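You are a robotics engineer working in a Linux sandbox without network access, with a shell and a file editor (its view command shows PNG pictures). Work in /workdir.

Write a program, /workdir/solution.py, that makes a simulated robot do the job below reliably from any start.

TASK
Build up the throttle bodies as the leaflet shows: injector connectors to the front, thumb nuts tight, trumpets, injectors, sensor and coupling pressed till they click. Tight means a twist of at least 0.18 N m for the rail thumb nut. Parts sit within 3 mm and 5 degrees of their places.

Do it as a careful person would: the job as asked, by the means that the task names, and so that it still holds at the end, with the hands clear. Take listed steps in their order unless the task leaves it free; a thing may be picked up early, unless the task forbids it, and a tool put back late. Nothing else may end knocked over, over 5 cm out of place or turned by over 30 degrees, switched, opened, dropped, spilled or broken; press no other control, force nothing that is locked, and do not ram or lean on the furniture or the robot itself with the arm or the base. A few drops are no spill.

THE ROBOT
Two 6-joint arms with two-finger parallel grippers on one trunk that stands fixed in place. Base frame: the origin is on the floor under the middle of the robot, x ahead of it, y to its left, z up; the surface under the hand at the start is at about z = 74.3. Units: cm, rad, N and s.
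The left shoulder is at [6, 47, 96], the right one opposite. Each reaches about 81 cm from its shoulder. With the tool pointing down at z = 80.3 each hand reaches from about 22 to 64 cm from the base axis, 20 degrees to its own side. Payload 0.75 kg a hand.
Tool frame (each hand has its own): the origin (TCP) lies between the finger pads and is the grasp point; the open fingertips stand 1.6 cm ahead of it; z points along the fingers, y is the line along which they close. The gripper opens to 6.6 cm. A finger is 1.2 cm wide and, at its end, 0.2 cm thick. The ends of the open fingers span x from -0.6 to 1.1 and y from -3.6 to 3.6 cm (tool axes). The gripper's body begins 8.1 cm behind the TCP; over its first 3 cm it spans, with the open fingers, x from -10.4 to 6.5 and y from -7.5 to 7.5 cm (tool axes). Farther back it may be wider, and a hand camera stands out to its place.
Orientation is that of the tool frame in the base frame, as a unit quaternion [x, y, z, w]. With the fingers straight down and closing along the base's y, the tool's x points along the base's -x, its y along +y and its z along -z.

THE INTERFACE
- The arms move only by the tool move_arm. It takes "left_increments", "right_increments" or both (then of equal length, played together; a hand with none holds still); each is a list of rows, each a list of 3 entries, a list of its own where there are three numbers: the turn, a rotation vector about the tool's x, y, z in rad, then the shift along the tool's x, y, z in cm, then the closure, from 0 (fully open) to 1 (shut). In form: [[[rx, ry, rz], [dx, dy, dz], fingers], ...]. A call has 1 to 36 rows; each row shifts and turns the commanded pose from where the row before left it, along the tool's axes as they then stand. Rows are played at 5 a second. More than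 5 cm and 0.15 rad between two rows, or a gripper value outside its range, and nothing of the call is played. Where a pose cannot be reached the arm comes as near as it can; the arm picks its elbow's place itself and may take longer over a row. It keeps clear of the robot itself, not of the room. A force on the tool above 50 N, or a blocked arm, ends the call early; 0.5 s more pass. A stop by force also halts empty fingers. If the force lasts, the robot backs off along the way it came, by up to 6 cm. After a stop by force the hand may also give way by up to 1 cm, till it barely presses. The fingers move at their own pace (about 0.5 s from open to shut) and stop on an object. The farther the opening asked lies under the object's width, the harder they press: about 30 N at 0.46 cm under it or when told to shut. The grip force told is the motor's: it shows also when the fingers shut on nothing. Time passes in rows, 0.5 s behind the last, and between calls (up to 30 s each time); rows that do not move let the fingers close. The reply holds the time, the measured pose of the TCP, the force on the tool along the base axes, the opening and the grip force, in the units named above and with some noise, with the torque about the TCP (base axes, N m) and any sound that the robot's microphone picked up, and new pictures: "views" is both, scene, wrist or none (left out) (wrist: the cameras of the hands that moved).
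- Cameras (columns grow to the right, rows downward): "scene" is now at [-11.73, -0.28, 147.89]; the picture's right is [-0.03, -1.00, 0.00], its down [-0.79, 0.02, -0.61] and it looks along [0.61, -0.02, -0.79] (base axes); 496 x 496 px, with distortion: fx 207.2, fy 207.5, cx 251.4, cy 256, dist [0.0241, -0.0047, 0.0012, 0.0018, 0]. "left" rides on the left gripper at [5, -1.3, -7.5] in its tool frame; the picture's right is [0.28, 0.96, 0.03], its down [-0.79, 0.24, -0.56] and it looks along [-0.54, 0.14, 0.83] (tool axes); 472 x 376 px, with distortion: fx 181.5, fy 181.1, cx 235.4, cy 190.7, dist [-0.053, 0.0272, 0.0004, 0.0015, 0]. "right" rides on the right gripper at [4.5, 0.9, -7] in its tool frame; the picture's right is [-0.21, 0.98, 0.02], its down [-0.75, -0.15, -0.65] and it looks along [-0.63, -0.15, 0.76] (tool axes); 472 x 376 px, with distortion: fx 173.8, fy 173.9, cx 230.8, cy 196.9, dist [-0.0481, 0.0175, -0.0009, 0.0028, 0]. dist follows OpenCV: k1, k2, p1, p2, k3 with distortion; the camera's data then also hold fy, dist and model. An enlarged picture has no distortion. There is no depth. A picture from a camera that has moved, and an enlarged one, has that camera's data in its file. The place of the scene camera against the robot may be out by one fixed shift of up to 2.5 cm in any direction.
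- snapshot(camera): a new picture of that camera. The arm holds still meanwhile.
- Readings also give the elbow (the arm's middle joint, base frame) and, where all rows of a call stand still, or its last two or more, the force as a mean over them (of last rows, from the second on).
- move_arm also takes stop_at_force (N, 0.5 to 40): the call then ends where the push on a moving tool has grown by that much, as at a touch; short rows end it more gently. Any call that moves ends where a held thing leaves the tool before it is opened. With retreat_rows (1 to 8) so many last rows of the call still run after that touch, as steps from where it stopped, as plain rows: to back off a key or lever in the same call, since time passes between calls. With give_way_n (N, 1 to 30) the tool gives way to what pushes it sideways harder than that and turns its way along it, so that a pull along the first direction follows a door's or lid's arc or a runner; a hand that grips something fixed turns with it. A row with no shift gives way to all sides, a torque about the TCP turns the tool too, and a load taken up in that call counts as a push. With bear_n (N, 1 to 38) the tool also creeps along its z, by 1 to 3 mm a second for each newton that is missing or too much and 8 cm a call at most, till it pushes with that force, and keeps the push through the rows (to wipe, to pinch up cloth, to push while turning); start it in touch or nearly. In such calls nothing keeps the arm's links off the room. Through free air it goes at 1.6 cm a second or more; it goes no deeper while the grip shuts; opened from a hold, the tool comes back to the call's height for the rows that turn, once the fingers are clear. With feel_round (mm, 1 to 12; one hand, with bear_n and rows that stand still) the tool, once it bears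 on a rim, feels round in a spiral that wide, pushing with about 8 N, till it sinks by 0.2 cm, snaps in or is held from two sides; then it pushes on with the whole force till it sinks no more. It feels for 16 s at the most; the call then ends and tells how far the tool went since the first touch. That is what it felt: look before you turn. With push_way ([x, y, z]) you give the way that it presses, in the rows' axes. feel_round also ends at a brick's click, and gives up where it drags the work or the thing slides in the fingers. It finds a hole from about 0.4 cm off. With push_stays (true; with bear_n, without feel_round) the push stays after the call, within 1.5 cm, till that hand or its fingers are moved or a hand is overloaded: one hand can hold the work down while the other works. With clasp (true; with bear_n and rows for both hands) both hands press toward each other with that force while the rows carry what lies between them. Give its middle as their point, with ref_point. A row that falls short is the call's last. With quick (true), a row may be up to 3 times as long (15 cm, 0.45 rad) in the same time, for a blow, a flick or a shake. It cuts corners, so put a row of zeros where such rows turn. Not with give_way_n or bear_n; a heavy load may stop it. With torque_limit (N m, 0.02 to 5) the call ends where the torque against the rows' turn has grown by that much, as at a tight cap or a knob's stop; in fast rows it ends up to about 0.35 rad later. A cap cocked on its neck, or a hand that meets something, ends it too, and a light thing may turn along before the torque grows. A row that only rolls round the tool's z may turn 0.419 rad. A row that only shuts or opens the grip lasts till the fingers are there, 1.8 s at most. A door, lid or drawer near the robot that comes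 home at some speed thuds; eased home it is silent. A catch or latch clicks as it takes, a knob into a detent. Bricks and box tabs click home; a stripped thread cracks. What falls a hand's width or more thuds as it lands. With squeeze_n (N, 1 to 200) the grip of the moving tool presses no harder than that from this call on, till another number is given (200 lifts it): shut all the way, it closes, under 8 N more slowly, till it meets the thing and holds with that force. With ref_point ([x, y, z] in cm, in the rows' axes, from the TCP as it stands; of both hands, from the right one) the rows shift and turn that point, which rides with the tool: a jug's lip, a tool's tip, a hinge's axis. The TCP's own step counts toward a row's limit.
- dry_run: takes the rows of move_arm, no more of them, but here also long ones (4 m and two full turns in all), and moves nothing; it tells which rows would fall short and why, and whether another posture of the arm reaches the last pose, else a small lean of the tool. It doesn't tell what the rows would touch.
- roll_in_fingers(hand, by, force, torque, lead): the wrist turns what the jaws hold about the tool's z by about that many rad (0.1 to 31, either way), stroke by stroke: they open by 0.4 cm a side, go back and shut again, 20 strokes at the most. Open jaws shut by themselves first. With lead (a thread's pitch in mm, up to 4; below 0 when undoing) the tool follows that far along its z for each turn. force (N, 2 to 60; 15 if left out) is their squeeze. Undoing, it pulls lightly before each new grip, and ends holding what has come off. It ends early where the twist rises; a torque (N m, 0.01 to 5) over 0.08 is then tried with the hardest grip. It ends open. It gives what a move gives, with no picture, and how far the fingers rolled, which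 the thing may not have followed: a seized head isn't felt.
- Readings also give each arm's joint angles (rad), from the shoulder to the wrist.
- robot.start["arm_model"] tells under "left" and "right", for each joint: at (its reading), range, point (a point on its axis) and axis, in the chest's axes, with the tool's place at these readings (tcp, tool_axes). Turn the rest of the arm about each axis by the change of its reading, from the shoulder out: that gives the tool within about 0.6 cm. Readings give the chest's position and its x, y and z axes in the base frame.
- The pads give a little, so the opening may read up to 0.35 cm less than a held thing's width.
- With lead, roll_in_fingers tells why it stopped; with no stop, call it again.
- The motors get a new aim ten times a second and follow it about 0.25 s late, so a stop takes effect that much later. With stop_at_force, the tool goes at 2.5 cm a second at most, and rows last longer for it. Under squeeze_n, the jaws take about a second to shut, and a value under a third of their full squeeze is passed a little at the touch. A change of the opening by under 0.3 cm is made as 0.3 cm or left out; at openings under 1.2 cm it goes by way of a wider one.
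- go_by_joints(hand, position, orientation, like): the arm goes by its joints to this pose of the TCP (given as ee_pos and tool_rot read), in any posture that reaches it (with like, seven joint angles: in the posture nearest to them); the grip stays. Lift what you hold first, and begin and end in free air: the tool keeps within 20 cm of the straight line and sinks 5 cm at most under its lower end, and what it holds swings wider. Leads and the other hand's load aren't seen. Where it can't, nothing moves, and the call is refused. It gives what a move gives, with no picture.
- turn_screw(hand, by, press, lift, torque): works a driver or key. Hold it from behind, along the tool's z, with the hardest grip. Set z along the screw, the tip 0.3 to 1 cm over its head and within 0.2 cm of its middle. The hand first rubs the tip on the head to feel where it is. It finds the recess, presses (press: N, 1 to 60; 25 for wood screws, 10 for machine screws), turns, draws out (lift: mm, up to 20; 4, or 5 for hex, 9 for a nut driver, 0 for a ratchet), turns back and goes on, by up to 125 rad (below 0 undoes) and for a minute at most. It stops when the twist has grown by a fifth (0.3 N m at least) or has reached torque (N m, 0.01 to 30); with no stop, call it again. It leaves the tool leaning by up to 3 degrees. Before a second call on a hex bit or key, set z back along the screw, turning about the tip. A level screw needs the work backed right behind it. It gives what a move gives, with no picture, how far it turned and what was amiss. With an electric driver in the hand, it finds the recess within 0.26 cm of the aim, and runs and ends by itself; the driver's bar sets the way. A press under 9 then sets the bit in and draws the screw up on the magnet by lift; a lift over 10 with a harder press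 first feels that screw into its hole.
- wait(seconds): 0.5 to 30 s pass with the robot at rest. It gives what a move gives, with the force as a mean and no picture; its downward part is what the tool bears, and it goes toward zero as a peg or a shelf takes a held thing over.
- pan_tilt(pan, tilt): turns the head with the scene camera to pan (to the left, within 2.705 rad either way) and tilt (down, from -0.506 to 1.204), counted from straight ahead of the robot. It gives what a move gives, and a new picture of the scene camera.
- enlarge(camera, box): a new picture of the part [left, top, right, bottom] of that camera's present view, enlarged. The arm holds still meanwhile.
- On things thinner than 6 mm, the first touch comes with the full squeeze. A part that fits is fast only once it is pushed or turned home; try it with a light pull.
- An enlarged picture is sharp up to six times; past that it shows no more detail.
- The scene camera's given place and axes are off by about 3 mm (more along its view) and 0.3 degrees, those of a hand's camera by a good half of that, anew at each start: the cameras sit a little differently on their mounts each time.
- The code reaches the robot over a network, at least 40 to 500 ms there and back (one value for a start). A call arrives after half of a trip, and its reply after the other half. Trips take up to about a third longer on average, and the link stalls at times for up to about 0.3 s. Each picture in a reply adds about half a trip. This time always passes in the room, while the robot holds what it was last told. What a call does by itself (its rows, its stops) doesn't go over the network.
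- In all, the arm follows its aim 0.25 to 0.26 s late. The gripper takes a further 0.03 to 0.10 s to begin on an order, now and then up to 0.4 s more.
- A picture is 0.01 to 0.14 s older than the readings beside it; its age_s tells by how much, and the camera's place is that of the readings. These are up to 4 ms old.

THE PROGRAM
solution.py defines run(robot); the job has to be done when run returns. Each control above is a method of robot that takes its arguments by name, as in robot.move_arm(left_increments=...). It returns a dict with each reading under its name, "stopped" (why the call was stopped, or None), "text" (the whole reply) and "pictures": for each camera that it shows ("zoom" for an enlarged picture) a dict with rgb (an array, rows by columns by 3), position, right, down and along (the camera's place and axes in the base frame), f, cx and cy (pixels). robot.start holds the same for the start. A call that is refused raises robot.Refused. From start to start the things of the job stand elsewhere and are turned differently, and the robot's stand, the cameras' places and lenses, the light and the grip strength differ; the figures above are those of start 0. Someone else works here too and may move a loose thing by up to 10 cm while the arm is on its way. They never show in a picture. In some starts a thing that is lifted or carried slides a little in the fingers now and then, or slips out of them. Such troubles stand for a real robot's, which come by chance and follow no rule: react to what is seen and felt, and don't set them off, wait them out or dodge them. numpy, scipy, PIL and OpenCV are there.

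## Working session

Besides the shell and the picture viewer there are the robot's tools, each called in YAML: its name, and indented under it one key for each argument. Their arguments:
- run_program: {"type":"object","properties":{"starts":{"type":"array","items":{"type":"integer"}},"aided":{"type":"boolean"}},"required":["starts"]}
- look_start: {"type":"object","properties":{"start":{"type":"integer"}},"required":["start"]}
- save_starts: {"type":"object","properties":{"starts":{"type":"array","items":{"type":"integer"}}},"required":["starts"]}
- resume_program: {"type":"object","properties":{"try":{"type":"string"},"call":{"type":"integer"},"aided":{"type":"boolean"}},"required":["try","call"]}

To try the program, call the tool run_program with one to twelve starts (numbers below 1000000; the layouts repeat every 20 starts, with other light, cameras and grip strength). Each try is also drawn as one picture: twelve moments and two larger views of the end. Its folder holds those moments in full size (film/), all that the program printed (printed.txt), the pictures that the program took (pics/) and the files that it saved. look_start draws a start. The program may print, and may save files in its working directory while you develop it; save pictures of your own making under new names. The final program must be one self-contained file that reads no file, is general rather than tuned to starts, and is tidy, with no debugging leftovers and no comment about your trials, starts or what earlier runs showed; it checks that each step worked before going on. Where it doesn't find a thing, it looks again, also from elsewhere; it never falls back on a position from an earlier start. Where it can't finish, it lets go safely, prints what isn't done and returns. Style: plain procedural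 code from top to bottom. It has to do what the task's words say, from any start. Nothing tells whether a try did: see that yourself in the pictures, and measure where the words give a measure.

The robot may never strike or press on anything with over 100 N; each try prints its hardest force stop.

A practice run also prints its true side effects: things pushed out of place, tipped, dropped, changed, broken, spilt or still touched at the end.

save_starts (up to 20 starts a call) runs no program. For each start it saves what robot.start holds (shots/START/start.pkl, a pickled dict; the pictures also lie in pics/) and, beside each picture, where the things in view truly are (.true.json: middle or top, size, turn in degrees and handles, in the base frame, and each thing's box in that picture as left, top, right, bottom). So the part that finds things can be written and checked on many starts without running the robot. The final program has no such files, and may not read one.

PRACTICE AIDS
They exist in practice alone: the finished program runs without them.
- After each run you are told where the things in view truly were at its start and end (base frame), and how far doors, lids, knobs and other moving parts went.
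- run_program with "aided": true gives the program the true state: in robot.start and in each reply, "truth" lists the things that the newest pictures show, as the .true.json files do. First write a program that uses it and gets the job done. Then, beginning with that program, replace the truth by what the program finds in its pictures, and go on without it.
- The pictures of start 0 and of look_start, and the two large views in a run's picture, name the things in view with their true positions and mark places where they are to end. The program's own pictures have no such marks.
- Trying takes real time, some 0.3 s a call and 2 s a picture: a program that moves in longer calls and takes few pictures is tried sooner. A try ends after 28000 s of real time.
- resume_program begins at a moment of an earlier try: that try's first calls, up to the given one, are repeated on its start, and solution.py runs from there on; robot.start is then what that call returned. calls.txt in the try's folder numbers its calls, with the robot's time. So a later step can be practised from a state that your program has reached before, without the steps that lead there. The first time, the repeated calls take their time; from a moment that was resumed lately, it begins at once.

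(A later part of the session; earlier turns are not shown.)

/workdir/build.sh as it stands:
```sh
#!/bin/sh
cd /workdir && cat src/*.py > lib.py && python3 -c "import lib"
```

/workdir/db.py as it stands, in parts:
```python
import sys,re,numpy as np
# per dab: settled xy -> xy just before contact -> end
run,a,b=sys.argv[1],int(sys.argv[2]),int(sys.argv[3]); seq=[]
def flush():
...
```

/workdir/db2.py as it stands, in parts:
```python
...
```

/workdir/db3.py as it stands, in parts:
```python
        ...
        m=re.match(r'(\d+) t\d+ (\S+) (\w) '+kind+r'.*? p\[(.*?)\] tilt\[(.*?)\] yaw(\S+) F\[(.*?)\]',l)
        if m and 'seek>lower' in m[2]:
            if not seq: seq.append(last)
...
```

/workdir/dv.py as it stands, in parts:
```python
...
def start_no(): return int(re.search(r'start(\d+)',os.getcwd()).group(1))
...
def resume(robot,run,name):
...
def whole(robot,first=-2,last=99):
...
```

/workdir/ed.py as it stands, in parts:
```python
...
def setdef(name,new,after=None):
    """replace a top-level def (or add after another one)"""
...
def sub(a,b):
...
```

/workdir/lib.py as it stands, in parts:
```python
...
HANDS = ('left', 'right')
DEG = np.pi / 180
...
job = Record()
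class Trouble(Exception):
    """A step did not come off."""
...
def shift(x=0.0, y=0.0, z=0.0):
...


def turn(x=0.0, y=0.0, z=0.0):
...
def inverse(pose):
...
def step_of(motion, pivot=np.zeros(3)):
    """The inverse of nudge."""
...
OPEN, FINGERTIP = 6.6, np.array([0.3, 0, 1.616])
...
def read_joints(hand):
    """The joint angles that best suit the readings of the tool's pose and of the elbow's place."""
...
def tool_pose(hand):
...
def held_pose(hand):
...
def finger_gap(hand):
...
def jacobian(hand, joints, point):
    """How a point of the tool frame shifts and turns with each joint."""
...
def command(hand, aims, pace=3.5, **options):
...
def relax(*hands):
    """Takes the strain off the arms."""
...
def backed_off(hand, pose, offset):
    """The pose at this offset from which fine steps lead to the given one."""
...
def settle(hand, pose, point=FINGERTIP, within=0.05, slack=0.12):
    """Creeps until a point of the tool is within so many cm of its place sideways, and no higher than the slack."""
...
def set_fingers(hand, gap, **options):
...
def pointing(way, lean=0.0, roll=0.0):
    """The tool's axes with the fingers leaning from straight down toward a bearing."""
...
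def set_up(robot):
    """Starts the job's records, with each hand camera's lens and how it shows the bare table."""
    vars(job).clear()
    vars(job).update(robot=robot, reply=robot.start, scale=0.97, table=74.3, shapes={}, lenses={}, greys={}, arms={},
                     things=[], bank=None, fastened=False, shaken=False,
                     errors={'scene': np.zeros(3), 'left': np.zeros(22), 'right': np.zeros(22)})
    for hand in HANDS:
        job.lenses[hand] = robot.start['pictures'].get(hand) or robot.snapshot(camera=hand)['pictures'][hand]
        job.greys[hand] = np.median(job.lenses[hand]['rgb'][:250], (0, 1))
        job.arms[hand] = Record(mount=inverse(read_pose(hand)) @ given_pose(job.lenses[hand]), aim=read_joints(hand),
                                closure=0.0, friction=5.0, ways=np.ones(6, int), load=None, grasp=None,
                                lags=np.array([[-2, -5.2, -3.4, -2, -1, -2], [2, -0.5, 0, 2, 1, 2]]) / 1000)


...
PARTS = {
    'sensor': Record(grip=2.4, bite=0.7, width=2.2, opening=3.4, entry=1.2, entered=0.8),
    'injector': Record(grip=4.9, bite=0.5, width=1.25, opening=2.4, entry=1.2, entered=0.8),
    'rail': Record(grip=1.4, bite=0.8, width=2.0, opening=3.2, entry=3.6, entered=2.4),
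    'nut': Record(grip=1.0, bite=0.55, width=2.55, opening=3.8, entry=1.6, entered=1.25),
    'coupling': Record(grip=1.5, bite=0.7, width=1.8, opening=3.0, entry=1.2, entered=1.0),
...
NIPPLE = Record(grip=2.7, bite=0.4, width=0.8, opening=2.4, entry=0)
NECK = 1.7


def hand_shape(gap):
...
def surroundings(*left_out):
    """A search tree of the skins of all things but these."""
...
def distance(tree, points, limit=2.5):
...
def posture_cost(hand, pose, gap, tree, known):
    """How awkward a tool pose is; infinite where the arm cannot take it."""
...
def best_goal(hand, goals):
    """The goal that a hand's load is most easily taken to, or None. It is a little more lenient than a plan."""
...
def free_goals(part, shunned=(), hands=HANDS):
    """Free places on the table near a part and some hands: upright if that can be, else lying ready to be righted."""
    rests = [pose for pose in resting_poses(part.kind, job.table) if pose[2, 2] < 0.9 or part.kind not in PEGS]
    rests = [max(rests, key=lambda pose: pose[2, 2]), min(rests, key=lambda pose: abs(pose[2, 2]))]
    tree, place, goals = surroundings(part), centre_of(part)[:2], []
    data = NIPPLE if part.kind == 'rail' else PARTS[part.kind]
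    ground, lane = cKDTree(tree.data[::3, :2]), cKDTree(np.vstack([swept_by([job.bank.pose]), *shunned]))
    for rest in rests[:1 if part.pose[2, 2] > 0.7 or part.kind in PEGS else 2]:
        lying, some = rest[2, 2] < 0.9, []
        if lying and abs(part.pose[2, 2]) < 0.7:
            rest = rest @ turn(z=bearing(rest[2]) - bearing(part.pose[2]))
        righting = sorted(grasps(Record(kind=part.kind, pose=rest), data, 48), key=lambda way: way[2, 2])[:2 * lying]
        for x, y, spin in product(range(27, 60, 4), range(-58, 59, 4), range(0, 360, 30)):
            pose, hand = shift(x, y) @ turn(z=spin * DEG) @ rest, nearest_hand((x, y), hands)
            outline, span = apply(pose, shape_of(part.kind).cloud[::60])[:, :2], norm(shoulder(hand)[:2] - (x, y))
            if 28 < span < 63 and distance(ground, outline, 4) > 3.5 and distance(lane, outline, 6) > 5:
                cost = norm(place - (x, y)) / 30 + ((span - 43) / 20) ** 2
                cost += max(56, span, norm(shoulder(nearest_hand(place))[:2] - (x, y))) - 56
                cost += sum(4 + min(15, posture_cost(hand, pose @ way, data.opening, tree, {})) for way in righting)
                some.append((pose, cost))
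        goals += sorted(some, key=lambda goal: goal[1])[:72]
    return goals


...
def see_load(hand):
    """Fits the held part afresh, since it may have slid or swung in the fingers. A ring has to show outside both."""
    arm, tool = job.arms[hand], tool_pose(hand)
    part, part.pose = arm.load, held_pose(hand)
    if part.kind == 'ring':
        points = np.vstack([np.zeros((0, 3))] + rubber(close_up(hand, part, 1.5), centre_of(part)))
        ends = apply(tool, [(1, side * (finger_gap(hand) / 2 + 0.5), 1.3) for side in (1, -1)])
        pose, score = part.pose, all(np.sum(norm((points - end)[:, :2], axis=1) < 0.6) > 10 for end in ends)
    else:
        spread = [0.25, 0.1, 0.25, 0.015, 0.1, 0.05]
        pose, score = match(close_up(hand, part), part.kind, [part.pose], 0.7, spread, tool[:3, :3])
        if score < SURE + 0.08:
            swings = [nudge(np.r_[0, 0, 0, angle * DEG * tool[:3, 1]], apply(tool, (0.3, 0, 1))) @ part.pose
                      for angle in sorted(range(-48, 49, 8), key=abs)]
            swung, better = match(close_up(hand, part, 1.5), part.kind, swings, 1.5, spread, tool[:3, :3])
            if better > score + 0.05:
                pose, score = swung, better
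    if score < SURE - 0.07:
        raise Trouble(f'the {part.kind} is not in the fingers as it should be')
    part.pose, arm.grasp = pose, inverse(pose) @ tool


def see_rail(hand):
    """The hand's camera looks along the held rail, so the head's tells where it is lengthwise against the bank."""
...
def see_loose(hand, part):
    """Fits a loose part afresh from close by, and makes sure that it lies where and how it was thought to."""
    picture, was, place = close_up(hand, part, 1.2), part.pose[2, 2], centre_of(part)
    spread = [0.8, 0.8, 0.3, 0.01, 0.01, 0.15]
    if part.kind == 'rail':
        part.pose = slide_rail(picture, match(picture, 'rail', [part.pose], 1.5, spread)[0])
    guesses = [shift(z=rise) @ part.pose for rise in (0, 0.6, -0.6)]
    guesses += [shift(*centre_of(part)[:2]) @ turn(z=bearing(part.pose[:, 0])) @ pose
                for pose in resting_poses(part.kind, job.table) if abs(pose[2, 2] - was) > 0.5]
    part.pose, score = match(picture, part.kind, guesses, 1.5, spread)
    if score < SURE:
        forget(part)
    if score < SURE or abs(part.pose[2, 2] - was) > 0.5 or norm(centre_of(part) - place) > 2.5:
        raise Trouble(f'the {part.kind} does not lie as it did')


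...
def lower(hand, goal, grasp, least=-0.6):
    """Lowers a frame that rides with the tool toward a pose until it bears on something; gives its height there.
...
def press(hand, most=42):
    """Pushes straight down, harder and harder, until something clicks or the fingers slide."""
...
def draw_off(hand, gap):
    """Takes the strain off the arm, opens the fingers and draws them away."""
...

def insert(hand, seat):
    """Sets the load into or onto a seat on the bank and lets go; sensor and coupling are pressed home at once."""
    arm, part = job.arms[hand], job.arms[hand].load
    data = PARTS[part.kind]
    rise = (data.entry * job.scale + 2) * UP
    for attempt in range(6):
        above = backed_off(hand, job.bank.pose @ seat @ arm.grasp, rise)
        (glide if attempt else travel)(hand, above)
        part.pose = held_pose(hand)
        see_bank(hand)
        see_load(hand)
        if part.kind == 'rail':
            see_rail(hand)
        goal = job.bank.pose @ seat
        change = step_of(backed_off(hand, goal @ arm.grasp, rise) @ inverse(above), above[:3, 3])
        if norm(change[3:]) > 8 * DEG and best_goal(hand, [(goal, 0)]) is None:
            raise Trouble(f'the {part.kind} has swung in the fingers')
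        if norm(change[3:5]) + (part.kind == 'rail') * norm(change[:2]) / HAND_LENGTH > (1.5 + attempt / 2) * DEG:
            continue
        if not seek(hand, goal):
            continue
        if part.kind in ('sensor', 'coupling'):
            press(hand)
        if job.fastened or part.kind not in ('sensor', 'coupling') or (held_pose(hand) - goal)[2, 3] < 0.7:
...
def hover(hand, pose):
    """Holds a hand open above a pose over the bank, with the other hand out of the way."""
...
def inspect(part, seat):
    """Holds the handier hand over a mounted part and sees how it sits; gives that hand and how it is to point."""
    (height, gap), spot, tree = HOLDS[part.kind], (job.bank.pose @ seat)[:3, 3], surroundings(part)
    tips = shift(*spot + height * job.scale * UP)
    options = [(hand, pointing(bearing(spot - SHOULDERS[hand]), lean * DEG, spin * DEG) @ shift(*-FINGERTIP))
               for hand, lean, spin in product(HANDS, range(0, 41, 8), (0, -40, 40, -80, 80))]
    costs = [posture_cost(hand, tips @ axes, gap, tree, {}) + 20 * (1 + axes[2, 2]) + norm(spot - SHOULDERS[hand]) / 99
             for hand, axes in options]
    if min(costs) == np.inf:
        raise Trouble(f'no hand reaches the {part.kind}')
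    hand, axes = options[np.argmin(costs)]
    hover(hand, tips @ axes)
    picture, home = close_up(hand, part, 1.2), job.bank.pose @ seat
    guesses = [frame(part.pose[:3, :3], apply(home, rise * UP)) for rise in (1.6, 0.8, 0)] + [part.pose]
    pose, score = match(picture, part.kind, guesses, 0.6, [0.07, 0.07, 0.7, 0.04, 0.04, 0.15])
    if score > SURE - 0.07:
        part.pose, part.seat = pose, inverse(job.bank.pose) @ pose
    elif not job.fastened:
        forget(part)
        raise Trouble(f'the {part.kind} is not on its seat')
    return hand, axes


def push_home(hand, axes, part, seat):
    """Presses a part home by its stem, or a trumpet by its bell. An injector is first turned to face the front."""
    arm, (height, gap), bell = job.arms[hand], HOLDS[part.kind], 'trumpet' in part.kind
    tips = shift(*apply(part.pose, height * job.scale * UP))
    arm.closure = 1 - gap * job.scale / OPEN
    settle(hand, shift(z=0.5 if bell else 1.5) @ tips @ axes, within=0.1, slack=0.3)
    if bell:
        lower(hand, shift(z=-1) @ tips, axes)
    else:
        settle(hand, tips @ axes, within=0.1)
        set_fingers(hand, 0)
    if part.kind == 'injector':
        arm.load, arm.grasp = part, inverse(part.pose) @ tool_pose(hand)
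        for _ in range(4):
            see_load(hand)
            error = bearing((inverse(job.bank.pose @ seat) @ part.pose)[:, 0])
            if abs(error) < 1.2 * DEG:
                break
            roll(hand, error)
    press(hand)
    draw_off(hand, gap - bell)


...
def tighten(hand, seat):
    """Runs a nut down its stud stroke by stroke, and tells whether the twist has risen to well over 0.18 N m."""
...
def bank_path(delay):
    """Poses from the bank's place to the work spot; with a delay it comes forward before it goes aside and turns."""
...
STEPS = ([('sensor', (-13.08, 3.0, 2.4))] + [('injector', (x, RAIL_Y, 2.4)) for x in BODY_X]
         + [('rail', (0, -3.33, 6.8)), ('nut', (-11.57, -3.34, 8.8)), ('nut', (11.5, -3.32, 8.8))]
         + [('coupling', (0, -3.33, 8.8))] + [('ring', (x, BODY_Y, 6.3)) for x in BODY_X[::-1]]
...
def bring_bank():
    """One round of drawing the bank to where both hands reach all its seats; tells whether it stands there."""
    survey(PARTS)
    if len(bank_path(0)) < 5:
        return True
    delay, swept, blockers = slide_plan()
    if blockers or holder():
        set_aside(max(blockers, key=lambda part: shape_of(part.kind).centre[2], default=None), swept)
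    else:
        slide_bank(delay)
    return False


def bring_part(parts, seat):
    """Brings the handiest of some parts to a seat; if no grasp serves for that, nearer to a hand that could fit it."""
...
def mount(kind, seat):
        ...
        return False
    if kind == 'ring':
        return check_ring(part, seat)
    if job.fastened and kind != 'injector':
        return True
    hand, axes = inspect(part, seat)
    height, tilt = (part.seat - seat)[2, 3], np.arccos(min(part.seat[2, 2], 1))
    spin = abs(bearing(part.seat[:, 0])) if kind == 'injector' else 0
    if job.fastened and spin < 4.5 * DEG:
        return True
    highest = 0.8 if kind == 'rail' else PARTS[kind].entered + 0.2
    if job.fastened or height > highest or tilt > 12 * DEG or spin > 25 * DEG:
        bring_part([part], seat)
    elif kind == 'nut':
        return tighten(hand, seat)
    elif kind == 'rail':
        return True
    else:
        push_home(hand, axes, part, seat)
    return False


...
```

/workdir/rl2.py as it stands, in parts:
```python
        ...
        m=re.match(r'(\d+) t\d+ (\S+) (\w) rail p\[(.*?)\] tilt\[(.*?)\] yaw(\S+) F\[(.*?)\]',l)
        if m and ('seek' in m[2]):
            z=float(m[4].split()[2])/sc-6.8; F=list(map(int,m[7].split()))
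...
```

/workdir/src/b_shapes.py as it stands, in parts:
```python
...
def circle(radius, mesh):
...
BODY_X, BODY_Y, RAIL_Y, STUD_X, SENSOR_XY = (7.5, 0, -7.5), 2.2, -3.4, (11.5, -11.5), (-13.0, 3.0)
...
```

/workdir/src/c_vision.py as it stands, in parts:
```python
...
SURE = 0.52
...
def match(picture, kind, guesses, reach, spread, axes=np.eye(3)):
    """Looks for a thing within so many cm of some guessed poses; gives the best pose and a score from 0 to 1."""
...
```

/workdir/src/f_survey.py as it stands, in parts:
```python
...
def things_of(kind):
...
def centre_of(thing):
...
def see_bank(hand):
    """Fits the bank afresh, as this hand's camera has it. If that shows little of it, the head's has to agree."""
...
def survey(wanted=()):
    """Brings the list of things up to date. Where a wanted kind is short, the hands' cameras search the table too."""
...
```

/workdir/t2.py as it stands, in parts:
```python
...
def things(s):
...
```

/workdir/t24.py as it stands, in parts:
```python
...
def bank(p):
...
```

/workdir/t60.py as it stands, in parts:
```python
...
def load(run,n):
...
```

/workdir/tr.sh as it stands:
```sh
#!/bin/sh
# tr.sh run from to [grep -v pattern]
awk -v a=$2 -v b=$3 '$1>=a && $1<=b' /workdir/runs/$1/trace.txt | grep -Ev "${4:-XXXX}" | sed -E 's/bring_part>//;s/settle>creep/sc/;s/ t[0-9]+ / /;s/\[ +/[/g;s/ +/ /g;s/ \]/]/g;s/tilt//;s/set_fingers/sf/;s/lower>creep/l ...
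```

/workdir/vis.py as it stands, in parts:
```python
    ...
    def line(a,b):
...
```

```bash
cd /workdir && cp -r src old/src_ctx9 && sed -n 47,56p src/b_shapes.py && python3 - <<'E'
from ed import *
setdef('seek','''def line_up(hand, seat, planned):
    """Holds the load over its seat, allowing for how it is seen to have left the planned grasp."""
    arm, part = job.arms[hand], job.arms[hand].load
    rise = (PARTS[part.kind].entry * job.scale + 2) * UP
    for look in range(4):
        swing = norm(step_of(inverse(planned) @ arm.grasp)[3:])
        if swing > 8 * DEG and best_goal(hand, [(job.bank.pose @ seat, 0)]) is None:
            raise Trouble(f'the {part.kind} has swung in the fingers')
        above = backed_off(hand, job.bank.pose @ seat @ arm.grasp, rise)
        (glide if norm((above - tool_pose(hand))[:2, 3]) < 4 else travel)(hand, above)
        part.pose = held_pose(hand)
        see_bank(hand)
        see_load(hand)
        if part.kind == 'rail':
            see_rail(hand)
        change = step_of(backed_off(hand, job.bank.pose @ seat @ arm.grasp, rise) @ inverse(above), above[:3, 3])
        if norm(change[3:5]) + (part.kind == 'rail') * norm(change[:2]) / HAND_LENGTH < (1.5 + look / 2) * DEG:
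            break


def dab(hand, goal, number):
    """Sets the load down on its goal, or with each number farther beside it; tells whether it has entered.

    An injector stops short of home, as it cannot be turned any more once it has clicked. The rail has entered as soon
    as one end has, since it would jam on that stud if it were drawn back.
    """
    arm, part = job.arms[hand], job.arms[hand].load
    data, stride = PARTS[part.kind], 0.1 if part.kind == 'rail' else 0.06
    spot = shift(*stride * np.sqrt(number) * turn(z=2.4 * number)[:2, 0]) @ goal
    settle(hand, shift(z=data.entry * job.scale + 0.6) @ spot @ arm.grasp, inverse(arm.grasp)[:3, 3], 0.1, 0.2)
    height = lower(hand, spot, arm.grasp, 0.6 if part.kind == 'injector' else -0.6)
    relax(hand)
    if job.fastened:
        return True
    see_load(hand)
    offset = inverse(goal) @ part.pose
    if part.kind == 'rail':
        return offset[2, 3] - abs(offset[2, 0]) * STUD_X[0] < data.entered * job.scale
    return height < data.entered * job.scale and norm(offset[:2, 3]) < 0.65
''')
setdef('insert','''def insert(hand, seat):
    """Sets the load into or onto a seat on the bank and lets go; sensor and coupling are pressed home at once."""
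    part, planned = job.arms[hand].load, job.arms[hand].grasp
    for number in range(12):
        line_up(hand, seat, planned)
        goal, job.efforts = job.bank.pose @ seat, 0
        if not dab(hand, goal, number):
            continue
        if part.kind in ('sensor', 'coupling'):
            press(hand)
        if job.fastened or part.kind not in ('sensor', 'coupling') or (held_pose(hand) - goal)[2, 3] < 0.7:
            part.pose = held_pose(hand)
            part.seat = seat if job.fastened else inverse(job.bank.pose) @ part.pose
            return draw_off(hand, PARTS[part.kind].opening)
    raise Trouble(f'the {part.kind} does not go onto its seat')
''')
setdef('press','''def press(hand):
    """Pushes straight down, harder and harder, until something clicks; failing that, it rocks under the full push."""
    arm, height = job.arms[hand], tool_pose(hand)[2, 3]
    rest, give = arm.aim, jacobian(hand, read_joints(hand), FINGERTIP)[:3] / 100 / STIFFNESS
    for force in range(3, 55, 3):
        if job.fastened or norm(job.reply[hand + '_contact_force']) > 37 or tool_pose(hand)[2, 3] < height - 1.5:
            break
        command(hand, [rest - force * give[2]] * 3)
    if not job.fastened:
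        command(hand, [arm.aim + np.r_[force * way, 3] @ give for force in (5, 9) for way in circle(2, 1)])
        job.efforts += 1
    command(hand, [rest] * 2)
''')
setdef('ease_rail','''def ease_rail(seat):
    """Nudges each end of the rail across its stud from either side, so that an end that is perched there drops."""
    rail = things_of('rail')[0]
    for hand, x in zip(HANDS, sorted(STUD_X)):
        end = seat @ shift(x * job.scale, 0, 4.7 * job.scale)
        axes = min((turn(z=way) @ pointing(0, lean * DEG) @ shift(*-FINGERTIP)
                    for way, lean in product((0, np.pi), (0, 12, 24))),
                   key=lambda axes: posture_cost(hand, job.bank.pose @ end @ axes, 4.5, surroundings(rail), {}))
        hover(hand, job.bank.pose @ end @ axes)
        for side in (0.4, -0.4):
            settle(hand, job.bank.pose @ end @ shift(y=side) @ axes, within=0.15, slack=0.2)
            set_fingers(hand, PARTS['rail'].width * job.scale + 0.15)
            set_fingers(hand, 4.5)
        draw_off(hand, 4.5)
    job.efforts += 1
''',after='push_home')
sub("""    if job.fastened and spin < 4.5 * DEG:
        return True
    highest = 0.8 if kind == 'rail' else PARTS[kind].entered + 0.2
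    if job.fastened or height > highest or tilt > 12 * DEG or spin > 25 * DEG:
        bring_part([part], seat)
    elif kind == 'nut':
        return tighten(hand, seat)
    elif kind == 'rail':
        return True
    else:""","""    if job.fastened and spin < 4.5 * DEG or kind == 'rail' and height < 0.8:
        return True
    if job.efforts > 3 and height < 0.4:
        print(f'No click was heard, but the {kind} is pressed fully down.')
        return True
    if kind == 'rail' and job.efforts < 3:
        ease_rail(seat)
    elif job.fastened or kind == 'rail' or height > PARTS[kind].entered + 0.2 or tilt > 12 * DEG or spin > 25 * DEG:
        bring_part([part], seat)
    elif kind == 'nut':
        return tighten(hand, seat)
    else:""")
sub("""+ [part.pose]
    pose, score = match(picture, part.kind, guesses, 0.6,""","""+ [part.pose]
    if part.kind == 'rail':
        guesses = [home @ shift(z=2.3 * abs(perch)) @ turn(y=6 * DEG * perch) for perch in (0, 1, -1)] + [part.pose]
    pose, score = match(picture, part.kind, guesses, 0.6,""")
sub("entry=3.6, entered=2.4","entry=3.6, entered=2.6")
sub("('rail', (0, -3.33, 6.8))","('rail', (0, -3.28, 6.8))")
sub("""    if part.kind == 'rail':
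        part.pose = slide_rail""","""    if part.kind == 'rail' and part.seat is None:
        part.pose = slide_rail""")
sub("""    if score < SURE - 0.07:
        raise Trouble(f'the {part.kind} is not in the fingers""","""    if score < SURE - 0.07 or finger_gap(hand) < 0.3:
        raise Trouble(f'the {part.kind} is not in the fingers""")
sub("fastened=False, shaken=False,","span=None, fastened=False, efforts=0, shaken=False,")
sub("""    survey(PARTS)
    if len(bank_path(0)) < 5:""","""    survey(PARTS)
    job.span = job.span or sorted(int(centre_of(thing)[1]) for thing in job.things)
    if len(bank_path(0)) < 5:""")
sub("range(27, 60, 4), range(-58, 59, 4),","range(27, 60, 4), range(job.span[0], job.span[-1] + 5, 4),")
E
grep -n "seek" src/*.py; sed -n '/^def match/,$p' src/c_vision.py | sed -n '/^def best_fit/,$p'; cat src/f_survey.py | sed -n '/^def see_bank/,/^def identify/p' | head -30
```

```text
def fractions(length, mesh):
    count = max(1, round(length / mesh))
    return (np.arange(count) + 0.5) / count


def circle(radius, mesh):
    angles = 2 * np.pi * fractions(2 * np.pi * radius, mesh)
    return np.c_[np.cos(angles), np.sin(angles)]


def best_fit(picture, shape, guesses, reach, spread, axes):
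    """Slides each guessed pose to where it suits best, and fits the first and the likeliest others."""
    starts, results = [], []
    for guess in guesses:
        centre = apply(guess, shape.centre)
        size = picture.f / norm(centre - picture.pose[:3, 3])
        layers = edge_layers(picture, shape, guess, np.clip(shape.radius * size / 12, 2, 8))
        layers += [(image, pixels, weight / 3) for image, pixels, weight in colour_layers(picture, shape, guess)]
        pixels, score = best_shift(layers, reach * size, 2)
        pose = shift(*(apply(swing(picture, centre, pixels), centre) - centre)) @ guess
        starts.append((score * plainness(picture, shape, pose), guess, pose))
    starts[1:] = sorted(starts[1:], key=lambda start: -start[0] * (1.1 if start[1][2, 2] > 0.9 else 1))
    reaches = np.round(np.geomspace(np.clip(shape.radius * size / 9, 4, 12), 3, 7))
    for _, guess, pose in starts[:5]:
        pose, found, _ = fit([picture], shape, pose, spread, axes, guess, reaches)
        score = np.sqrt(found * sum(weight * image[tuple(pixels.round().astype(int).T[::-1])].sum()
                                    for image, pixels, weight in colour_layers(picture, shape, pose)))
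        results.append((pose, score))
    return max(results, key=lambda result: result[1] * (1.1 if result[0][2, 2] > 0.9 else 1))


def match(picture, kind, guesses, reach, spread, axes=np.eye(3)):
    """Looks for a thing within so many cm of some guessed poses; gives the best pose and a score from 0 to 1."""
    pose, score = best_fit(picture, shape_of(kind), guesses, reach, spread, axes)
    if kind == 'injector' and picture.camera in HANDS:
        spins = [pose @ turn(z=spin * DEG) for spin in sorted(range(-48, 49, 8), key=abs)]
        spun, better = best_fit(picture, shape_of(kind), spins, 0.3, spread, axes)
        if better > score + 0.065 or abs(bearing((inverse(pose) @ spun)[:, 0])) < 12 * DEG:
            pose, score = spun, better
    if kind == 'ring' and score < SURE + 0.13:
        place = match_limp(picture, guesses[0][:3, 3], reach + 1)
        if place is not None:
            pose, score = frame(guesses[0][:3, :3], place), SURE + 0.13
    return pose, score


def see_bank(hand):
    """Fits the bank afresh, as this hand's camera has it. If that shows little of it, the head's has to agree."""
    pose, score = match(close_up(hand, job.bank), 'bank', [level(job.bank.pose)], 1.2, [1, 1, 0.5, 0.02, 0.02, 0.05])
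    if score < SURE - 0.1:
        seen, score = bank_in(close_up('scene', job.bank))
        if score < SURE - 0.1 or norm((seen - pose)[:2, 3]) > 1.2:
            raise Trouble('the bank is not where it was')
    move_bank(pose)


def resting_poses(kind, floor):
    """The poses in which a thing may lie on a floor of this height."""
    for tilt, roll, height, count in LOOKS[kind][2]:
        pose = turn(x=tilt * DEG) @ turn(z=roll * DEG) @ shift(*-shape_of(kind).centre)
        pose = shift(z=floor + height * job.scale - apply(pose, shape_of(kind).cloud)[:, 2].min()) @ pose
        yield from (turn(z=2 * np.pi * k / count) @ pose for k in range(count))


def patches(picture, kind):
    """The places on the table that show a thing's colour where no known thing accounts for it."""
    shape, colour, eye = shape_of(kind), LOOKS[kind][1], picture.pose[:3, 3]
    mask = (colour_maps(picture)[colour] > 0.5).astype(np.uint8)
    for body, pose in picture.screens:
        points = apply(pose, body.skin[~np.isin(body.colours, list('ksS')) | (colour == 'k')])
        for pixel, far in zip(np.clip(project(picture, points), -99, 999), norm(points - eye, axis=1)):
            cv2.circle(mask, (int(pixel[0]), int(pixel[1])), int((0.3 + body.mesh / 2) * picture.f / far + 1), 0, -1)
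    _, _, stats, middles = cv2.connectedComponentsWithStats(cv2.morphologyEx(mask, cv2.MORPH_CLOSE, np.ones((3, 3))))
    places = at_height(picture, middles[1:], job.table + 1)
    shares = stats[1:, 4] * (norm(places - eye, axis=1) / picture.f / shape.mesh) ** 2 / np.sum(shape.colours == colour)
    keep = (shares > 0.04) & (shares < 0.9) & (abs(places[:, :2] - (46, 0)) < (33, 72)).all(1)
```

```bash
cd /workdir && ls shots | tr '\n' ' '; cat > t72.py <<'E'
import pickle,json,glob,numpy as np,cv2
ims=[]
for s in (6,9,14,7,12,18):
    st=pickle.load(open(f'shots/{s}/start.pkl','rb')); p=st['pictures']['scene']; im=p['rgb'][:,:,::-1].copy()
    import t2; by=t2.things(s); ys=[t['centre'][1] for k,L in by.items() for t in L]; c=(min(ys)+max(ys))/2; print(s,min(ys),max(ys),c)
    def px(P):
        d=np.array(P)-p['position']; return int(p['cx']+p['f']*d@p['right']/(d@p['along'])),int(p['cy']+p['f']*d@p['down']/(d@p['along']))
    for o,col in((55,(0,255,0)),(70,(0,0,255))):
        for sg in(1,-1): cv2.line(im,px((27,c+sg*o,74.3)),px((60,c+sg*o,74.3)),col,1)
    ims.append(im[170:340])
cv2.imwrite('tmp/a.png',np.vstack([np.hstack(ims[k:k+2]) for k in(0,2,4)]))
E
rm -f tmp/a.png; python3 t72.py
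```

```text
0 1 10 1006 11 12 13 14 15 16 17 18 19 2 20 21 26 3 4 46 5 6 7 8 9 6 -65.6 18.8 -23.4
9 -52.8 29.8 -11.499999999999998
14 -53.2 27.6 -12.8
7 -62.5 22.9 -19.8
12 -52.4 41.7 -5.349999999999998
18 -51.1 37.2 -6.949999999999999
```

View /workdir/tmp/a.png

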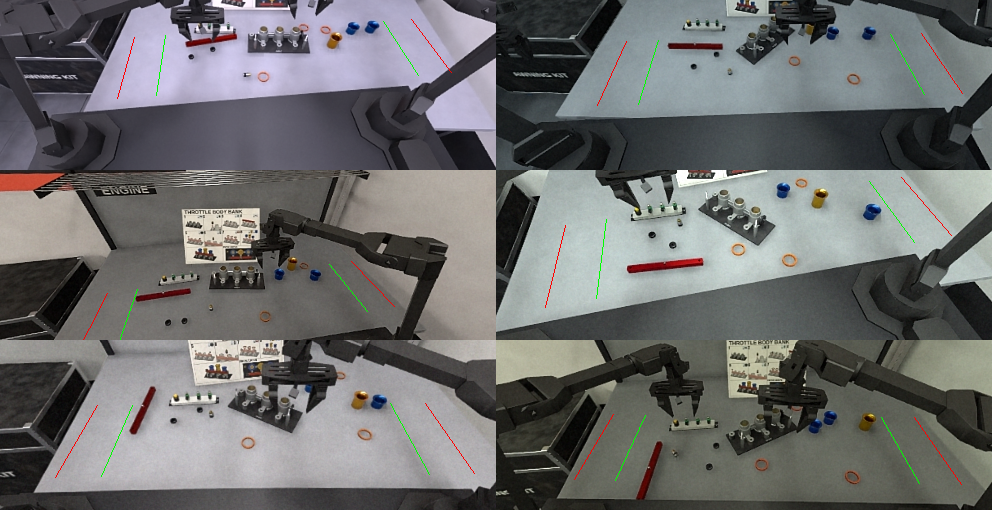

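```bash
cd /workdir && python3 - <<'E'
from ed import *
sub("span=None, fastened","middle=None, fastened")
sub("""    job.span = job.span or sorted(int(centre_of(thing)[1]) for thing in job.things)
""","""    if job.middle is None:
        job.middle = np.percentile([centre_of(thing)[1] for thing in job.things], (0, 100)).mean()
""")
sub("range(job.span[0], job.span[-1] + 5, 4),","range(-58, 59, 4),")
sub("""            if 28 < span < 63 and distance(ground, outline, 4) > 3.5 and distance(lane, outline, 6) > 5:
""","""            handy = 28 < span < 63 and abs(y - job.middle) < TABLE_SIDE
            if handy and distance(ground, outline, 4) > 3.5 and distance(lane, outline, 6) > 5:
""")
sub("NECK = 1.7\n","NECK = 1.7\nTABLE_SIDE = 62  # how far the table surely reaches to either side of the middle of the laid-out parts\n")
sub("if job.efforts > 3 and height < 0.4:","if job.efforts > 3 and height < 0.4 and spin < 4.5 * DEG:")
E
./build.sh; grep MARK runs/049_start{260,263,264,271,274,275,278}/trace.txt | grep "MARK 3" | tr '\n' ' '; cat > solution.py <<'E'
import sys; sys.path.insert(0,'/workdir')
from dv import *
def run(robot):
    robot=resume(robot,f'049_start{start_no()}','3'); job.middle=0; job.efforts=0; whole(robot,4,4)
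E
```

```text
runs/049_start260/trace.txt:399 MARK 3 runs/049_start263/trace.txt:424 MARK 3 runs/049_start264/trace.txt:379 MARK 3 runs/049_start271/trace.txt:498 MARK 3 runs/049_start274/trace.txt:600 MARK 3 runs/049_start275/trace.txt:374 MARK 3 runs/049_start278/trace.txt:403 MARK 3 
```

resume_program:
  try: "049_start260"
  call: 399

```text
start 260: the program ran to its end; ended at 998 s after 123 calls; force stops 0; side effects: none; picture: runs/051_start260/film.png
truly, at the start (base frame, cm): trumpet seal ring middle [40.7, 5.3, 74.6]; trumpet seal ring middle [24.9, -37.9, 74.6]; trumpet seal ring middle [32.3, -4.1, 74.6]; fuel rail middle [56.9, 43.4, 75.9], turned 64.0 degrees; short intake trumpet middle [62.2, -26.8, 76.3], turned -129.0 degrees; green injector middle [63.2, 29.1, 77.5], turned -96.0 degrees; long intake trumpet middle [63.3, -36.7, 77.3], turned 50.0 degrees; green injector middle [62.7, 24.4, 77.5], turned -96.0 degrees; short intake trumpet middle [51.6, -32.9, 76.3], turned 64.0 degrees; green injector middle [62.2, 19.7, 77.5], turned -96.0 degrees; air pressure sensor middle [64.2, 33.8, 76.9], turned -96.0 degrees; fuel coupling middle [42.2, 16.5, 76.0], turned 89.0 degrees; rail thumb nut middle [54.9, 24.4, 75.0], turned 119.0 degrees; rail thumb nut middle [45.1, 25.2, 75.0], turned 102.0 degrees; throttle body bank middle [53.4, -1.1, 79.4], turned -125.0 degrees
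truly, at the end (base frame, cm): trumpet seal ring middle [30.6, 19.1, 74.6]; trumpet seal ring middle [24.9, -37.9, 74.6]; trumpet seal ring middle [41.0, -29.7, 74.6]; fuel rail middle [28.1, -5.2, 82.6], turned -91.0 degrees; short intake trumpet middle [62.2, -26.8, 76.3], turned -129.0 degrees; green injector middle [27.4, -12.8, 79.3], turned -92.0 degrees; long intake trumpet middle [63.3, -36.7, 77.3], turned 50.0 degrees; green injector middle [27.5, -5.2, 79.3], turned -93.0 degrees; short intake trumpet middle [51.6, -32.9, 76.3], turned 64.0 degrees; green injector middle [27.7, 2.3, 79.3], turned -91.0 degrees; air pressure sensor middle [34.8, 7.7, 78.7], turned 172.0 degrees; fuel coupling middle [42.2, 16.5, 76.0], turned 89.0 degrees; rail thumb nut middle [54.9, 24.4, 75.0], turned 119.0 degrees; rail thumb nut middle [45.1, 25.2, 75.0], turned 102.0 degrees
done 522 real 201 cpu 6
```

```bash
cd /workdir && python3 rl2.py 051; sed -i 's/seek>lower/dab>lower/' db2.py db3.py; sed -i "s/'seek' in/'dab' in/" rl2.py; python3 db.py 051_start260 400 530 | grep -v "see_bank\|see_rail" | cut -c1-190 | head -30; ./tr.sh 051_start260 400 530 | grep -E "ease|hover" | cut -c1-110 | head -30
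```

```text
406 SEE see_loose l rail [-1.33 0.7 -0.16 -0.07 0.17 0.07] q 0.72
406 SEE see_loose l rail [ 0.04 0.2 -0.22 0.14 0.11 0.03] q 0.74
419 SEE see_load l rail [-0.19 0.05 0.12 -0.2 0.63 -0.24] q 0.71
423 SEE see_load l rail [ 0.01 -0.1 -0.15 -0.68 -0.95 -0.3 ] q 0.79
428 SEE see_load l rail [-0.01 -0.44 0.06 0.98 -1.21 0.29] q 0.87
432 -0.13,-3.27,10.74|-1 0.05,-3.26,10.63|0 0.00,-3.08,10.49|0 0.01,-3.25,10.15|0 -0.05,-3.29,9.94|2 -0.11,-3.33,9.42|0 -0.04,-3.34,9.22|3 -0.04,-3.33,9.11|5 -0.02,-3.32,9.11|17
442 SEE see_load l rail [-0.07 -0.26 -0.1 5.11 -0.7 0.25] q 0.9
451 SITS rail [ 0.09 -3.4 9.12] [ 4.4 -0.1] -179.3
486 SITS rail [-0.02 -3.2 7.88] [ 0.5 -0.1] -1.3
520 SITS rail [ 0.02 -3.27 6.63] [-1.5 -0.2] 0.1
447 hover>park>travel l - p[-64.95 6.88 24.55] [0.3 1.1] yaw-69.8 F[1 0 4] gap3.21 g0.1 T-0.03 
449 inspect>hover>travel r - p[0.27 -3.29 15.18] [-1.9 2.2] yaw-25.2 F[2 2 3] gap5.54 g0.0 T-0.03 
453 hover>park>travel r - p[52.12 8.5 25.44] [0.4 0.1] yaw-109.8 F[2 -1 4] gap5.54 g0.1 T-0.01 
455 ease_rail>hover>travel l - p[-11.3 -3.48 15.89] [2.5 2.] yaw179.6 F[1 -1 3] gap5.53 g0.0 T-0.02 
457 ease_rail>sc l - p[-11.88 -3.1 11.02] [0.8 -0.3] yaw-179.5 F[-2 3 2] gap5.53 g0.0 T-0.02 
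458 ease_rail>sc l - p[-11.48 -2.8 11.1] [1.5 0.9] yaw179.6 F[1 -2 -3] gap5.53 g0.1 T0.0 
459 ease_rail>sc l - p[-11.42 -2.78 11.14] [1.6 1.] yaw179.8 F[0 1 -2] gap5.53 g0.0 T-0.05 
460 ease_rail>sf l - p[-11.18 -3. 11.14] [1.8 1.1] yaw-179.9 F[1 -2 -3] gap2.14 g0.9 T-0.03 
461 ease_rail>sf l - p[-11.21 -2.86 11.15] [1.7 1.4] yaw180.0 F[2 -4 -3] gap4.45 g0.0 T-0.01 
462 ease_rail>sc l - p[-11.13 -3.39 11.25] [1.7 0.7] yaw179.9 F[4 -7 -2] gap4.45 g0.0 T-0.03 
463 ease_rail>sc l - p[-11.28 -3.71 11.32] [0.9 0.8] yaw-179.6 F[2 -4 -3] gap4.45 g0.1 T0.01 
464 ease_rail>sf l - p[-11.43 -3.51 11.33] [0.6 0.8] yaw-179.6 F[2 -1 -4] gap2.19 g1.6 T-0.01 
465 ease_rail>sf l - p[-11.32 -3.68 11.31] [0.8 0.8] yaw-179.6 F[4 -6 -2] gap4.51 g0.1 T-0.01 
466 ease_rail>draw_off>relax l - p[-11.23 -3.74 11.3] [1. 0.8] yaw-179.8 F[2 -2 -1] gap4.51 g0.0 T0.03 
467 ease_rail>draw_off>sf l - p[-11.21 -3.75 11.3] [1. 0.7] yaw-179.8 F[2 -3 0] gap4.51 g0.0 T-0.01 
468 ease_rail>draw_off>creep l - p[-11.49 -3.9 13.84] [1.7 1.5] yaw-179.8 F[2 -2 -3] gap4.51 g0.1 T-0.04 
470 hover>park>travel l - p[-64.9 6.98 25.56] [-0.4 1.3] yaw-69.5 F[0 -1 4] gap4.51 g0.0 T-0.02 
471 ease_rail>hover>travel r - p[11.58 -3.37 15.76] [-2.9 1.9] yaw0.2 F[2 1 3] gap5.54 g0.1 T-0.04 
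473 ease_rail>sc r - p[11.74 -3.16 11.1] [0.3 0.2] yaw0.0 F[-1 -2 3] gap5.54 g0.0 T-0.02 
474 ease_rail>sc r - p[11.23 -2.91 11.02] [-1.2 0.9] yaw0.2 F[-2 -1 3] gap5.54 g0.1 T0.03 
475 ease_rail>sf r - p[11.23 -2.89 11.02] [-1.2 0.9] yaw0.2 F[0 0 2] gap2.14 g0.0 T-0.03 
476 ease_rail>sf r - p[11.23 -2.86 11.03] [-1.2 1.] yaw0.3 F[0 1 2] gap4.54 g0.1 T0.0 
477 ease_rail>sc r - p[11.28 -3.41 11.2] [-0.5 0.1] yaw-0.0 F[4 4 -3] gap4.54 g0.0 T0.03 
478 ease_rail>sc r - p[11.38 -3.68 11.25] [-0.1 0.] yaw-0.1 F[2 2 -4] gap4.54 g0.1 T-0.03 
479 ease_rail>sf r - p[11.4 -3.76 11.27] [0.2 0.3] yaw-0.1 F[2 2 -3] gap2.14 g0.0 T0.0 
480 ease_rail>sf r - p[11.37 -3.8 11.27] [0.1 0.2] yaw0.0 F[3 4 -2] gap4.54 g0.0 T0.01 
481 ease_rail>draw_off>relax r - p[11.47 -3.76 11.25] [0.3 0.3] yaw-0.1 F[-2 -3 -3] gap4.54 g0.1 T-0.03 
482 ease_rail>draw_off>sf r - p[11.48 -3.76 11.25] [0.4 0.3] yaw-0.1 F[-2 -3 -3] gap4.54 g0.0 T0.0 
483 ease_rail>draw_off>creep r - p[11.55 -3.88 14.19] [-1.9 1.] yaw-0.1 F[0 2 -4] gap4.54 g0.0 T-0.02 
484 inspect>hover>travel r - p[0.48 -3.29 15.07] [-2.5 1.4] yaw-24.6 F[1 2 3] gap5.54 g0.1 T-0.02 
```

```bash
cd /workdir && ./tr.sh 051_start260 486 530 | grep -E "ease_rail>sf|see_bank" | cut -c1-110 | head -30; rm -f tmp/a.png; python3 zp.py 400 3 051_start260:451,456,472,486,491,520
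```

```text
491 SEE see_bank l bank [-0.03 -0.71 0.07 -0.26 0.96 -0.15] q 0.73
495 ease_rail>sf l - p[-11.1 -2.99 11.24] [2.4 0.8] yaw-179.9 F[3 -7 -2] gap2.12 g0.6 T0.03 
496 ease_rail>sf l - p[-11.13 -2.92 11.25] [2.3 1.] yaw-180.0 F[2 -4 -3] gap4.52 g0.1 T0.04 
499 ease_rail>sf l - p[-11.48 -3.76 11.25] [0.6 0.] yaw-179.7 F[1 -2 -3] gap2.12 g0.0 T0.03 
500 ease_rail>sf l - p[-11.44 -3.81 11.24] [0.7 -0.1] yaw-179.7 F[2 -3 -2] gap4.52 g0.1 T-0.01 
507 SEE see_bank r bank [0.25 0.57 0.07 -0.16 0.38 -0.33] q 0.69
510 ease_rail>sf r - p[11.35 -2.85 11.09] [-1. 0.7] yaw0.2 F[0 0 2] gap2.14 g0.0 T0.0 
511 ease_rail>sf r - p[11.29 -2.78 11.09] [-1.1 0.9] yaw0.2 F[1 1 2] gap4.54 g0.0 T-0.04 
513 ease_rail>sf r - p[11.45 -3.68 11.05] [0. -0.2] yaw-0.1 F[-1 -2 1] gap2.14 g0.0 T0.01 
514 ease_rail>sf r - p[11.43 -3.73 11.05] [-0. -0.4] yaw-0.3 F[-1 -2 1] gap4.54 g0.0 T0.0 
519 SEE see_bank r bank [-0.03 0.14 0.16 0.33 0.05 0.16] q 0.63
```

View /workdir/tmp/a.png

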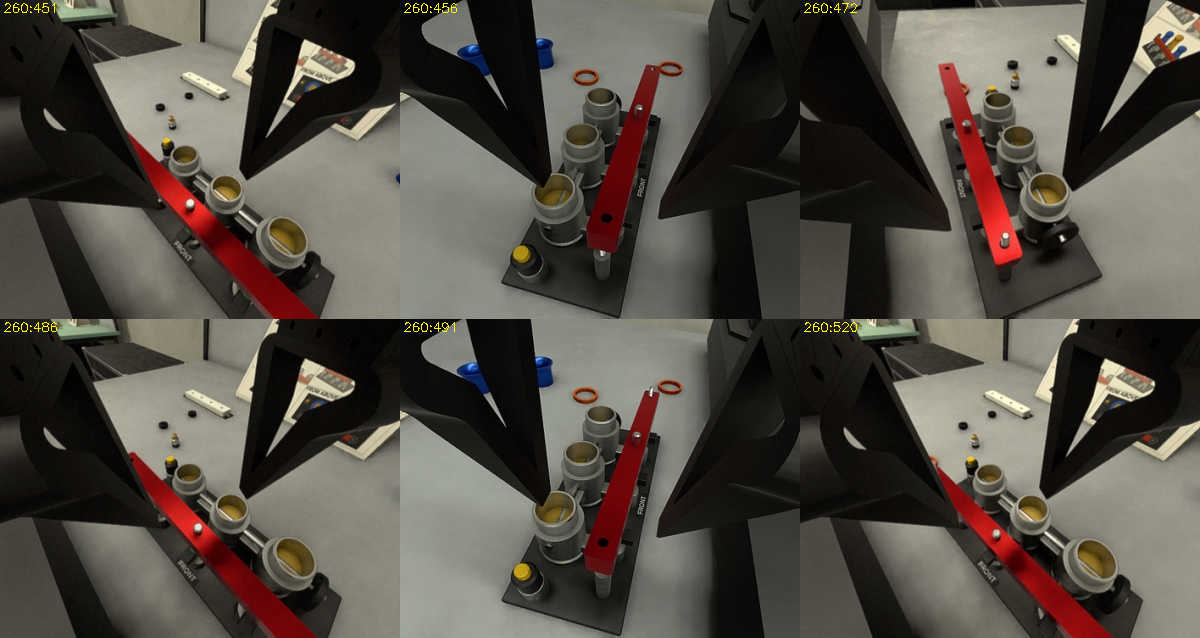

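```bash
cd /workdir && python3 - <<'E'
from ed import *
setdef('ease_rail','''def ease_rail(rail, seat):
    """Nudges each end of the rail across its stud from either side, in case it is perched there, and pushes it down."""
    for hand, x in zip(HANDS, sorted(STUD_X)):
        end, top = (seat @ shift(*np.array(point) * job.scale) for point in ((x, 0, 4.7), (0.82 * x, 0, 2)))
        ways = [turn(z=way) @ pointing(0, lean) @ shift(*-FINGERTIP) for way, lean in product((0, np.pi), (0, 0.2, 0.4))]
        axes = min(ways, key=lambda way: posture_cost(hand, job.bank.pose @ end @ way, 4.5, surroundings(rail), {}))
        hover(hand, job.bank.pose @ end @ axes)
        for side in (0.35, -0.35):
            settle(hand, job.bank.pose @ end @ shift(y=side) @ axes, within=0.15, slack=0.2)
            set_fingers(hand, PARTS['rail'].width * job.scale + 0.15)
            set_fingers(hand, 4.5)
        settle(hand, shift(z=4.6) @ job.bank.pose @ top @ axes, within=0.25, slack=0.3)
        set_fingers(hand, 0.4)
        lower(hand, job.bank.pose @ top, axes)
        draw_off(hand, 0.4)
    job.efforts += 1
''')
sub("ease_rail(seat)","ease_rail(part, seat)")
E
./build.sh; cat > solution.py <<'E'
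import sys; sys.path.insert(0,'/workdir')
from dv import *
def run(robot):
    robot=resume(robot,f'049_start{start_no()}','3'); job.middle=0; job.efforts=0
    d0=lib.dab
    def d(hand,goal,n):
        k={278:1,271:-1}[start_no()]
        return d0(hand,goal@shift(k*11.3)@turn(z=1.0*DEG)@shift(-k*11.3),n)
    lib.dab=d
    whole(robot,4,4)
E
```

```text
(no output)
```

resume_program:
  try: "049_start271"
  call: 498

```text
start 271: the program ran to its end; ended at 1113 s after 54 calls; force stops 0; side effects: none; picture: runs/052_start271/film.png
truly, at the start (base frame, cm): trumpet seal ring middle [40.4, -21.1, 73.6]; trumpet seal ring middle [64.4, -48.3, 73.6]; trumpet seal ring middle [70.4, -25.7, 73.6]; fuel rail middle [38.4, 16.6, 74.8], turned -73.0 degrees; short intake trumpet middle [45.1, -54.6, 75.2], turned 51.0 degrees; green injector middle [58.9, 26.0, 76.4], turned -90.0 degrees; long intake trumpet middle [61.1, -28.9, 76.2], turned -48.0 degrees; green injector middle [58.8, 21.6, 76.4], turned -90.0 degrees; short intake trumpet middle [54.9, -42.9, 75.2], turned 100.0 degrees; green injector middle [58.8, 17.2, 76.4], turned -90.0 degrees; air pressure sensor middle [59.4, 30.5, 75.8], turned -90.0 degrees; fuel coupling middle [44.2, 15.3, 74.9], turned 95.0 degrees; rail thumb nut middle [53.9, 23.4, 74.0], turned 108.0 degrees; rail thumb nut middle [50.5, 29.2, 74.0], turned 52.0 degrees; throttle body bank middle [52.1, -6.3, 78.1], turned -91.0 degrees
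truly, at the end (base frame, cm): trumpet seal ring middle [43.3, -30.4, 73.6]; trumpet seal ring middle [64.4, -48.3, 73.6]; trumpet seal ring middle [70.4, -25.7, 73.6]; fuel rail middle [26.3, -5.7, 81.1], turned -84.0 degrees; short intake trumpet middle [45.1, -54.6, 75.2], turned 51.0 degrees; green injector middle [26.5, -12.8, 78.0], turned -82.0 degrees; long intake trumpet middle [61.1, -28.9, 76.2], turned -48.0 degrees; green injector middle [25.8, -5.8, 78.0], turned -82.0 degrees; short intake trumpet middle [54.9, -42.9, 75.2], turned 100.0 degrees; green injector middle [25.0, 1.1, 78.0], turned -83.0 degrees; air pressure sensor middle [30.8, 7.0, 77.5], turned -144.0 degrees; fuel coupling middle [44.2, 15.3, 74.9], turned 95.0 degrees; rail thumb nut middle [53.9, 23.4, 74.0], turned 108.0 degrees; rail thumb nut middle [50.5, 29.2, 74.0], turned 52.0 degrees
done 552 real 104 cpu 4
```

```bash
cd /workdir && python3 rl2.py 052; grep -E "SITS|PRINT" runs/052*/trace.txt | cut -c1-120;  ./tr.sh 052_start271 400 900 | grep -E "ease_rail>(sf|lo)" | sed -E 's/ease_rail>//;s/\] \[.*yaw[-0-9.]*/]/;s/ T.*//' | cut -c1-80 | paste - - | head -24
```

```text
550 SITS rail [ 0.01 -3.1   6.85] [ 5.7 -0.5] 1.4
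```

```bash
cd /workdir && python3 db.py 052_start271 498 560 | cut -c1-330; ls runs/052_start271/pics | tail -8 | tr '\n' ' '; rm -f tmp/a.png; python3 mont.py tmp/a.png 3 1 $(ls runs/052_start271/v*.jpg | tail -3); grep "SEE bank_in" runs/049_start271/trace.txt | head -12 | cut -c1-90
```

```text
505 SEE see_loose l rail [-0.34 0.27 -0.35 0.22 0.2 -0.29] q 0.76
505 SEE see_loose l rail [ 0.48 -0.12 -0.83 0.3 -0.09 -0.4 ] q 0.84
513 SEE see_load l rail [-0.01 0.1 0.56 1.19 3.58 0.62] q 0.79
515 SEE see_bank l bank [-0.53 -0.32 0.4 0.6 0.62 0.07] q 0.7
516 SEE see_load l rail [-0.05 0.12 0.12 1.07 0.27 0.43] q 0.74
517 SEE see_rail s bank [ 0.53 0.27 0.12 -0.01 -0.02 -0.12] q 0.6
520 SEE see_bank l bank [ 0.07 -0.04 0.38 0.6 0.6 -0.06] q 0.69
521 SEE see_load l rail [ 0.01 -0.06 -0.18 3.24 0.46 0.49] q 0.72
522 SEE see_rail s bank [ 0.53 0.27 0.11 -0.03 -0.03 0.03] q 0.62
525 -0.14,-2.89,10.08|2 -0.12,-2.87,9.58|0 0.08,-2.85,9.43|1 0.06,-2.87,9.16|2 0.05,-2.92,8.98|2 0.03,-2.95,8.65|2 0.04,-2.91,8.33|3 -0.08,-2.97,7.65|0 -0.14,-2.97,7.28|0 -0.10,-2.93,7.03|2 -0.14,-2.89,6.73|2 -0.12,-2.95,6.15|0 -0.12,-2.93,5.89|2 -0.13,-2.93,5.86|5 -0.11,-2.92,5.86|10
541 SEE see_load l rail [ 0.01 -0.08 0.11 4.28 0.66 0.45] q 0.73
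549 SEE see_bank r bank [ 0.07 0.83 0.15 0.23 0.24 -0.4 ] q 0.6
550 SITS rail [ 0.01 -3.1 6.85] [ 5.7 -0.5] 1.4
577_zoom.json 577_zoom.png 596_zoom.json 596_zoom.png 604_zoom.json 604_zoom.png 605_zoom.json 605_zoom.png 58 SEE bank_in s bank [ 0.22 -0.02  0.01  0.01 -0.01  0.09] q 0.68
120 SEE bank_in s bank [-0.   -0.01  0.01  0.01 -0.01 -0.  ] q 0.68
143 SEE bank_in s bank [-0.    0.    0.01  0.01 -0.01 -0.02] q 0.68
169 SEE bank_in s bank [ 0.33 -0.17  0.01  0.01 -0.01 -0.34] q 0.69
193 SEE bank_in s bank [ 0.44 -0.08  0.02  0.01  0.   -0.35] q 0.69
196 SEE bank_in s bank [0.   0.   0.02 0.01 0.   0.01] q 0.69
242 SEE bank_in s bank [ 0.53  0.29  0.02  0.   -0.    0.47] q 0.69
297 SEE bank_in s bank [ 0.47 -0.25  0.02  0.    0.    0.34] q 0.67
346 SEE bank_in s bank [ 0.48 -0.45  0.02  0.    0.    0.14] q 0.69
503 SEE bank_in s bank [ 0.46 -0.44  0.02 -0.   -0.01  0.59] q 0.67
558 SEE bank_in s bank [ 0.49 -0.41  0.02 -0.    0.01  0.09] q 0.62
577 SEE bank_in s bank [ 0.47 -0.39  0.02 -0.    0.01  0.18] q 0.62
```

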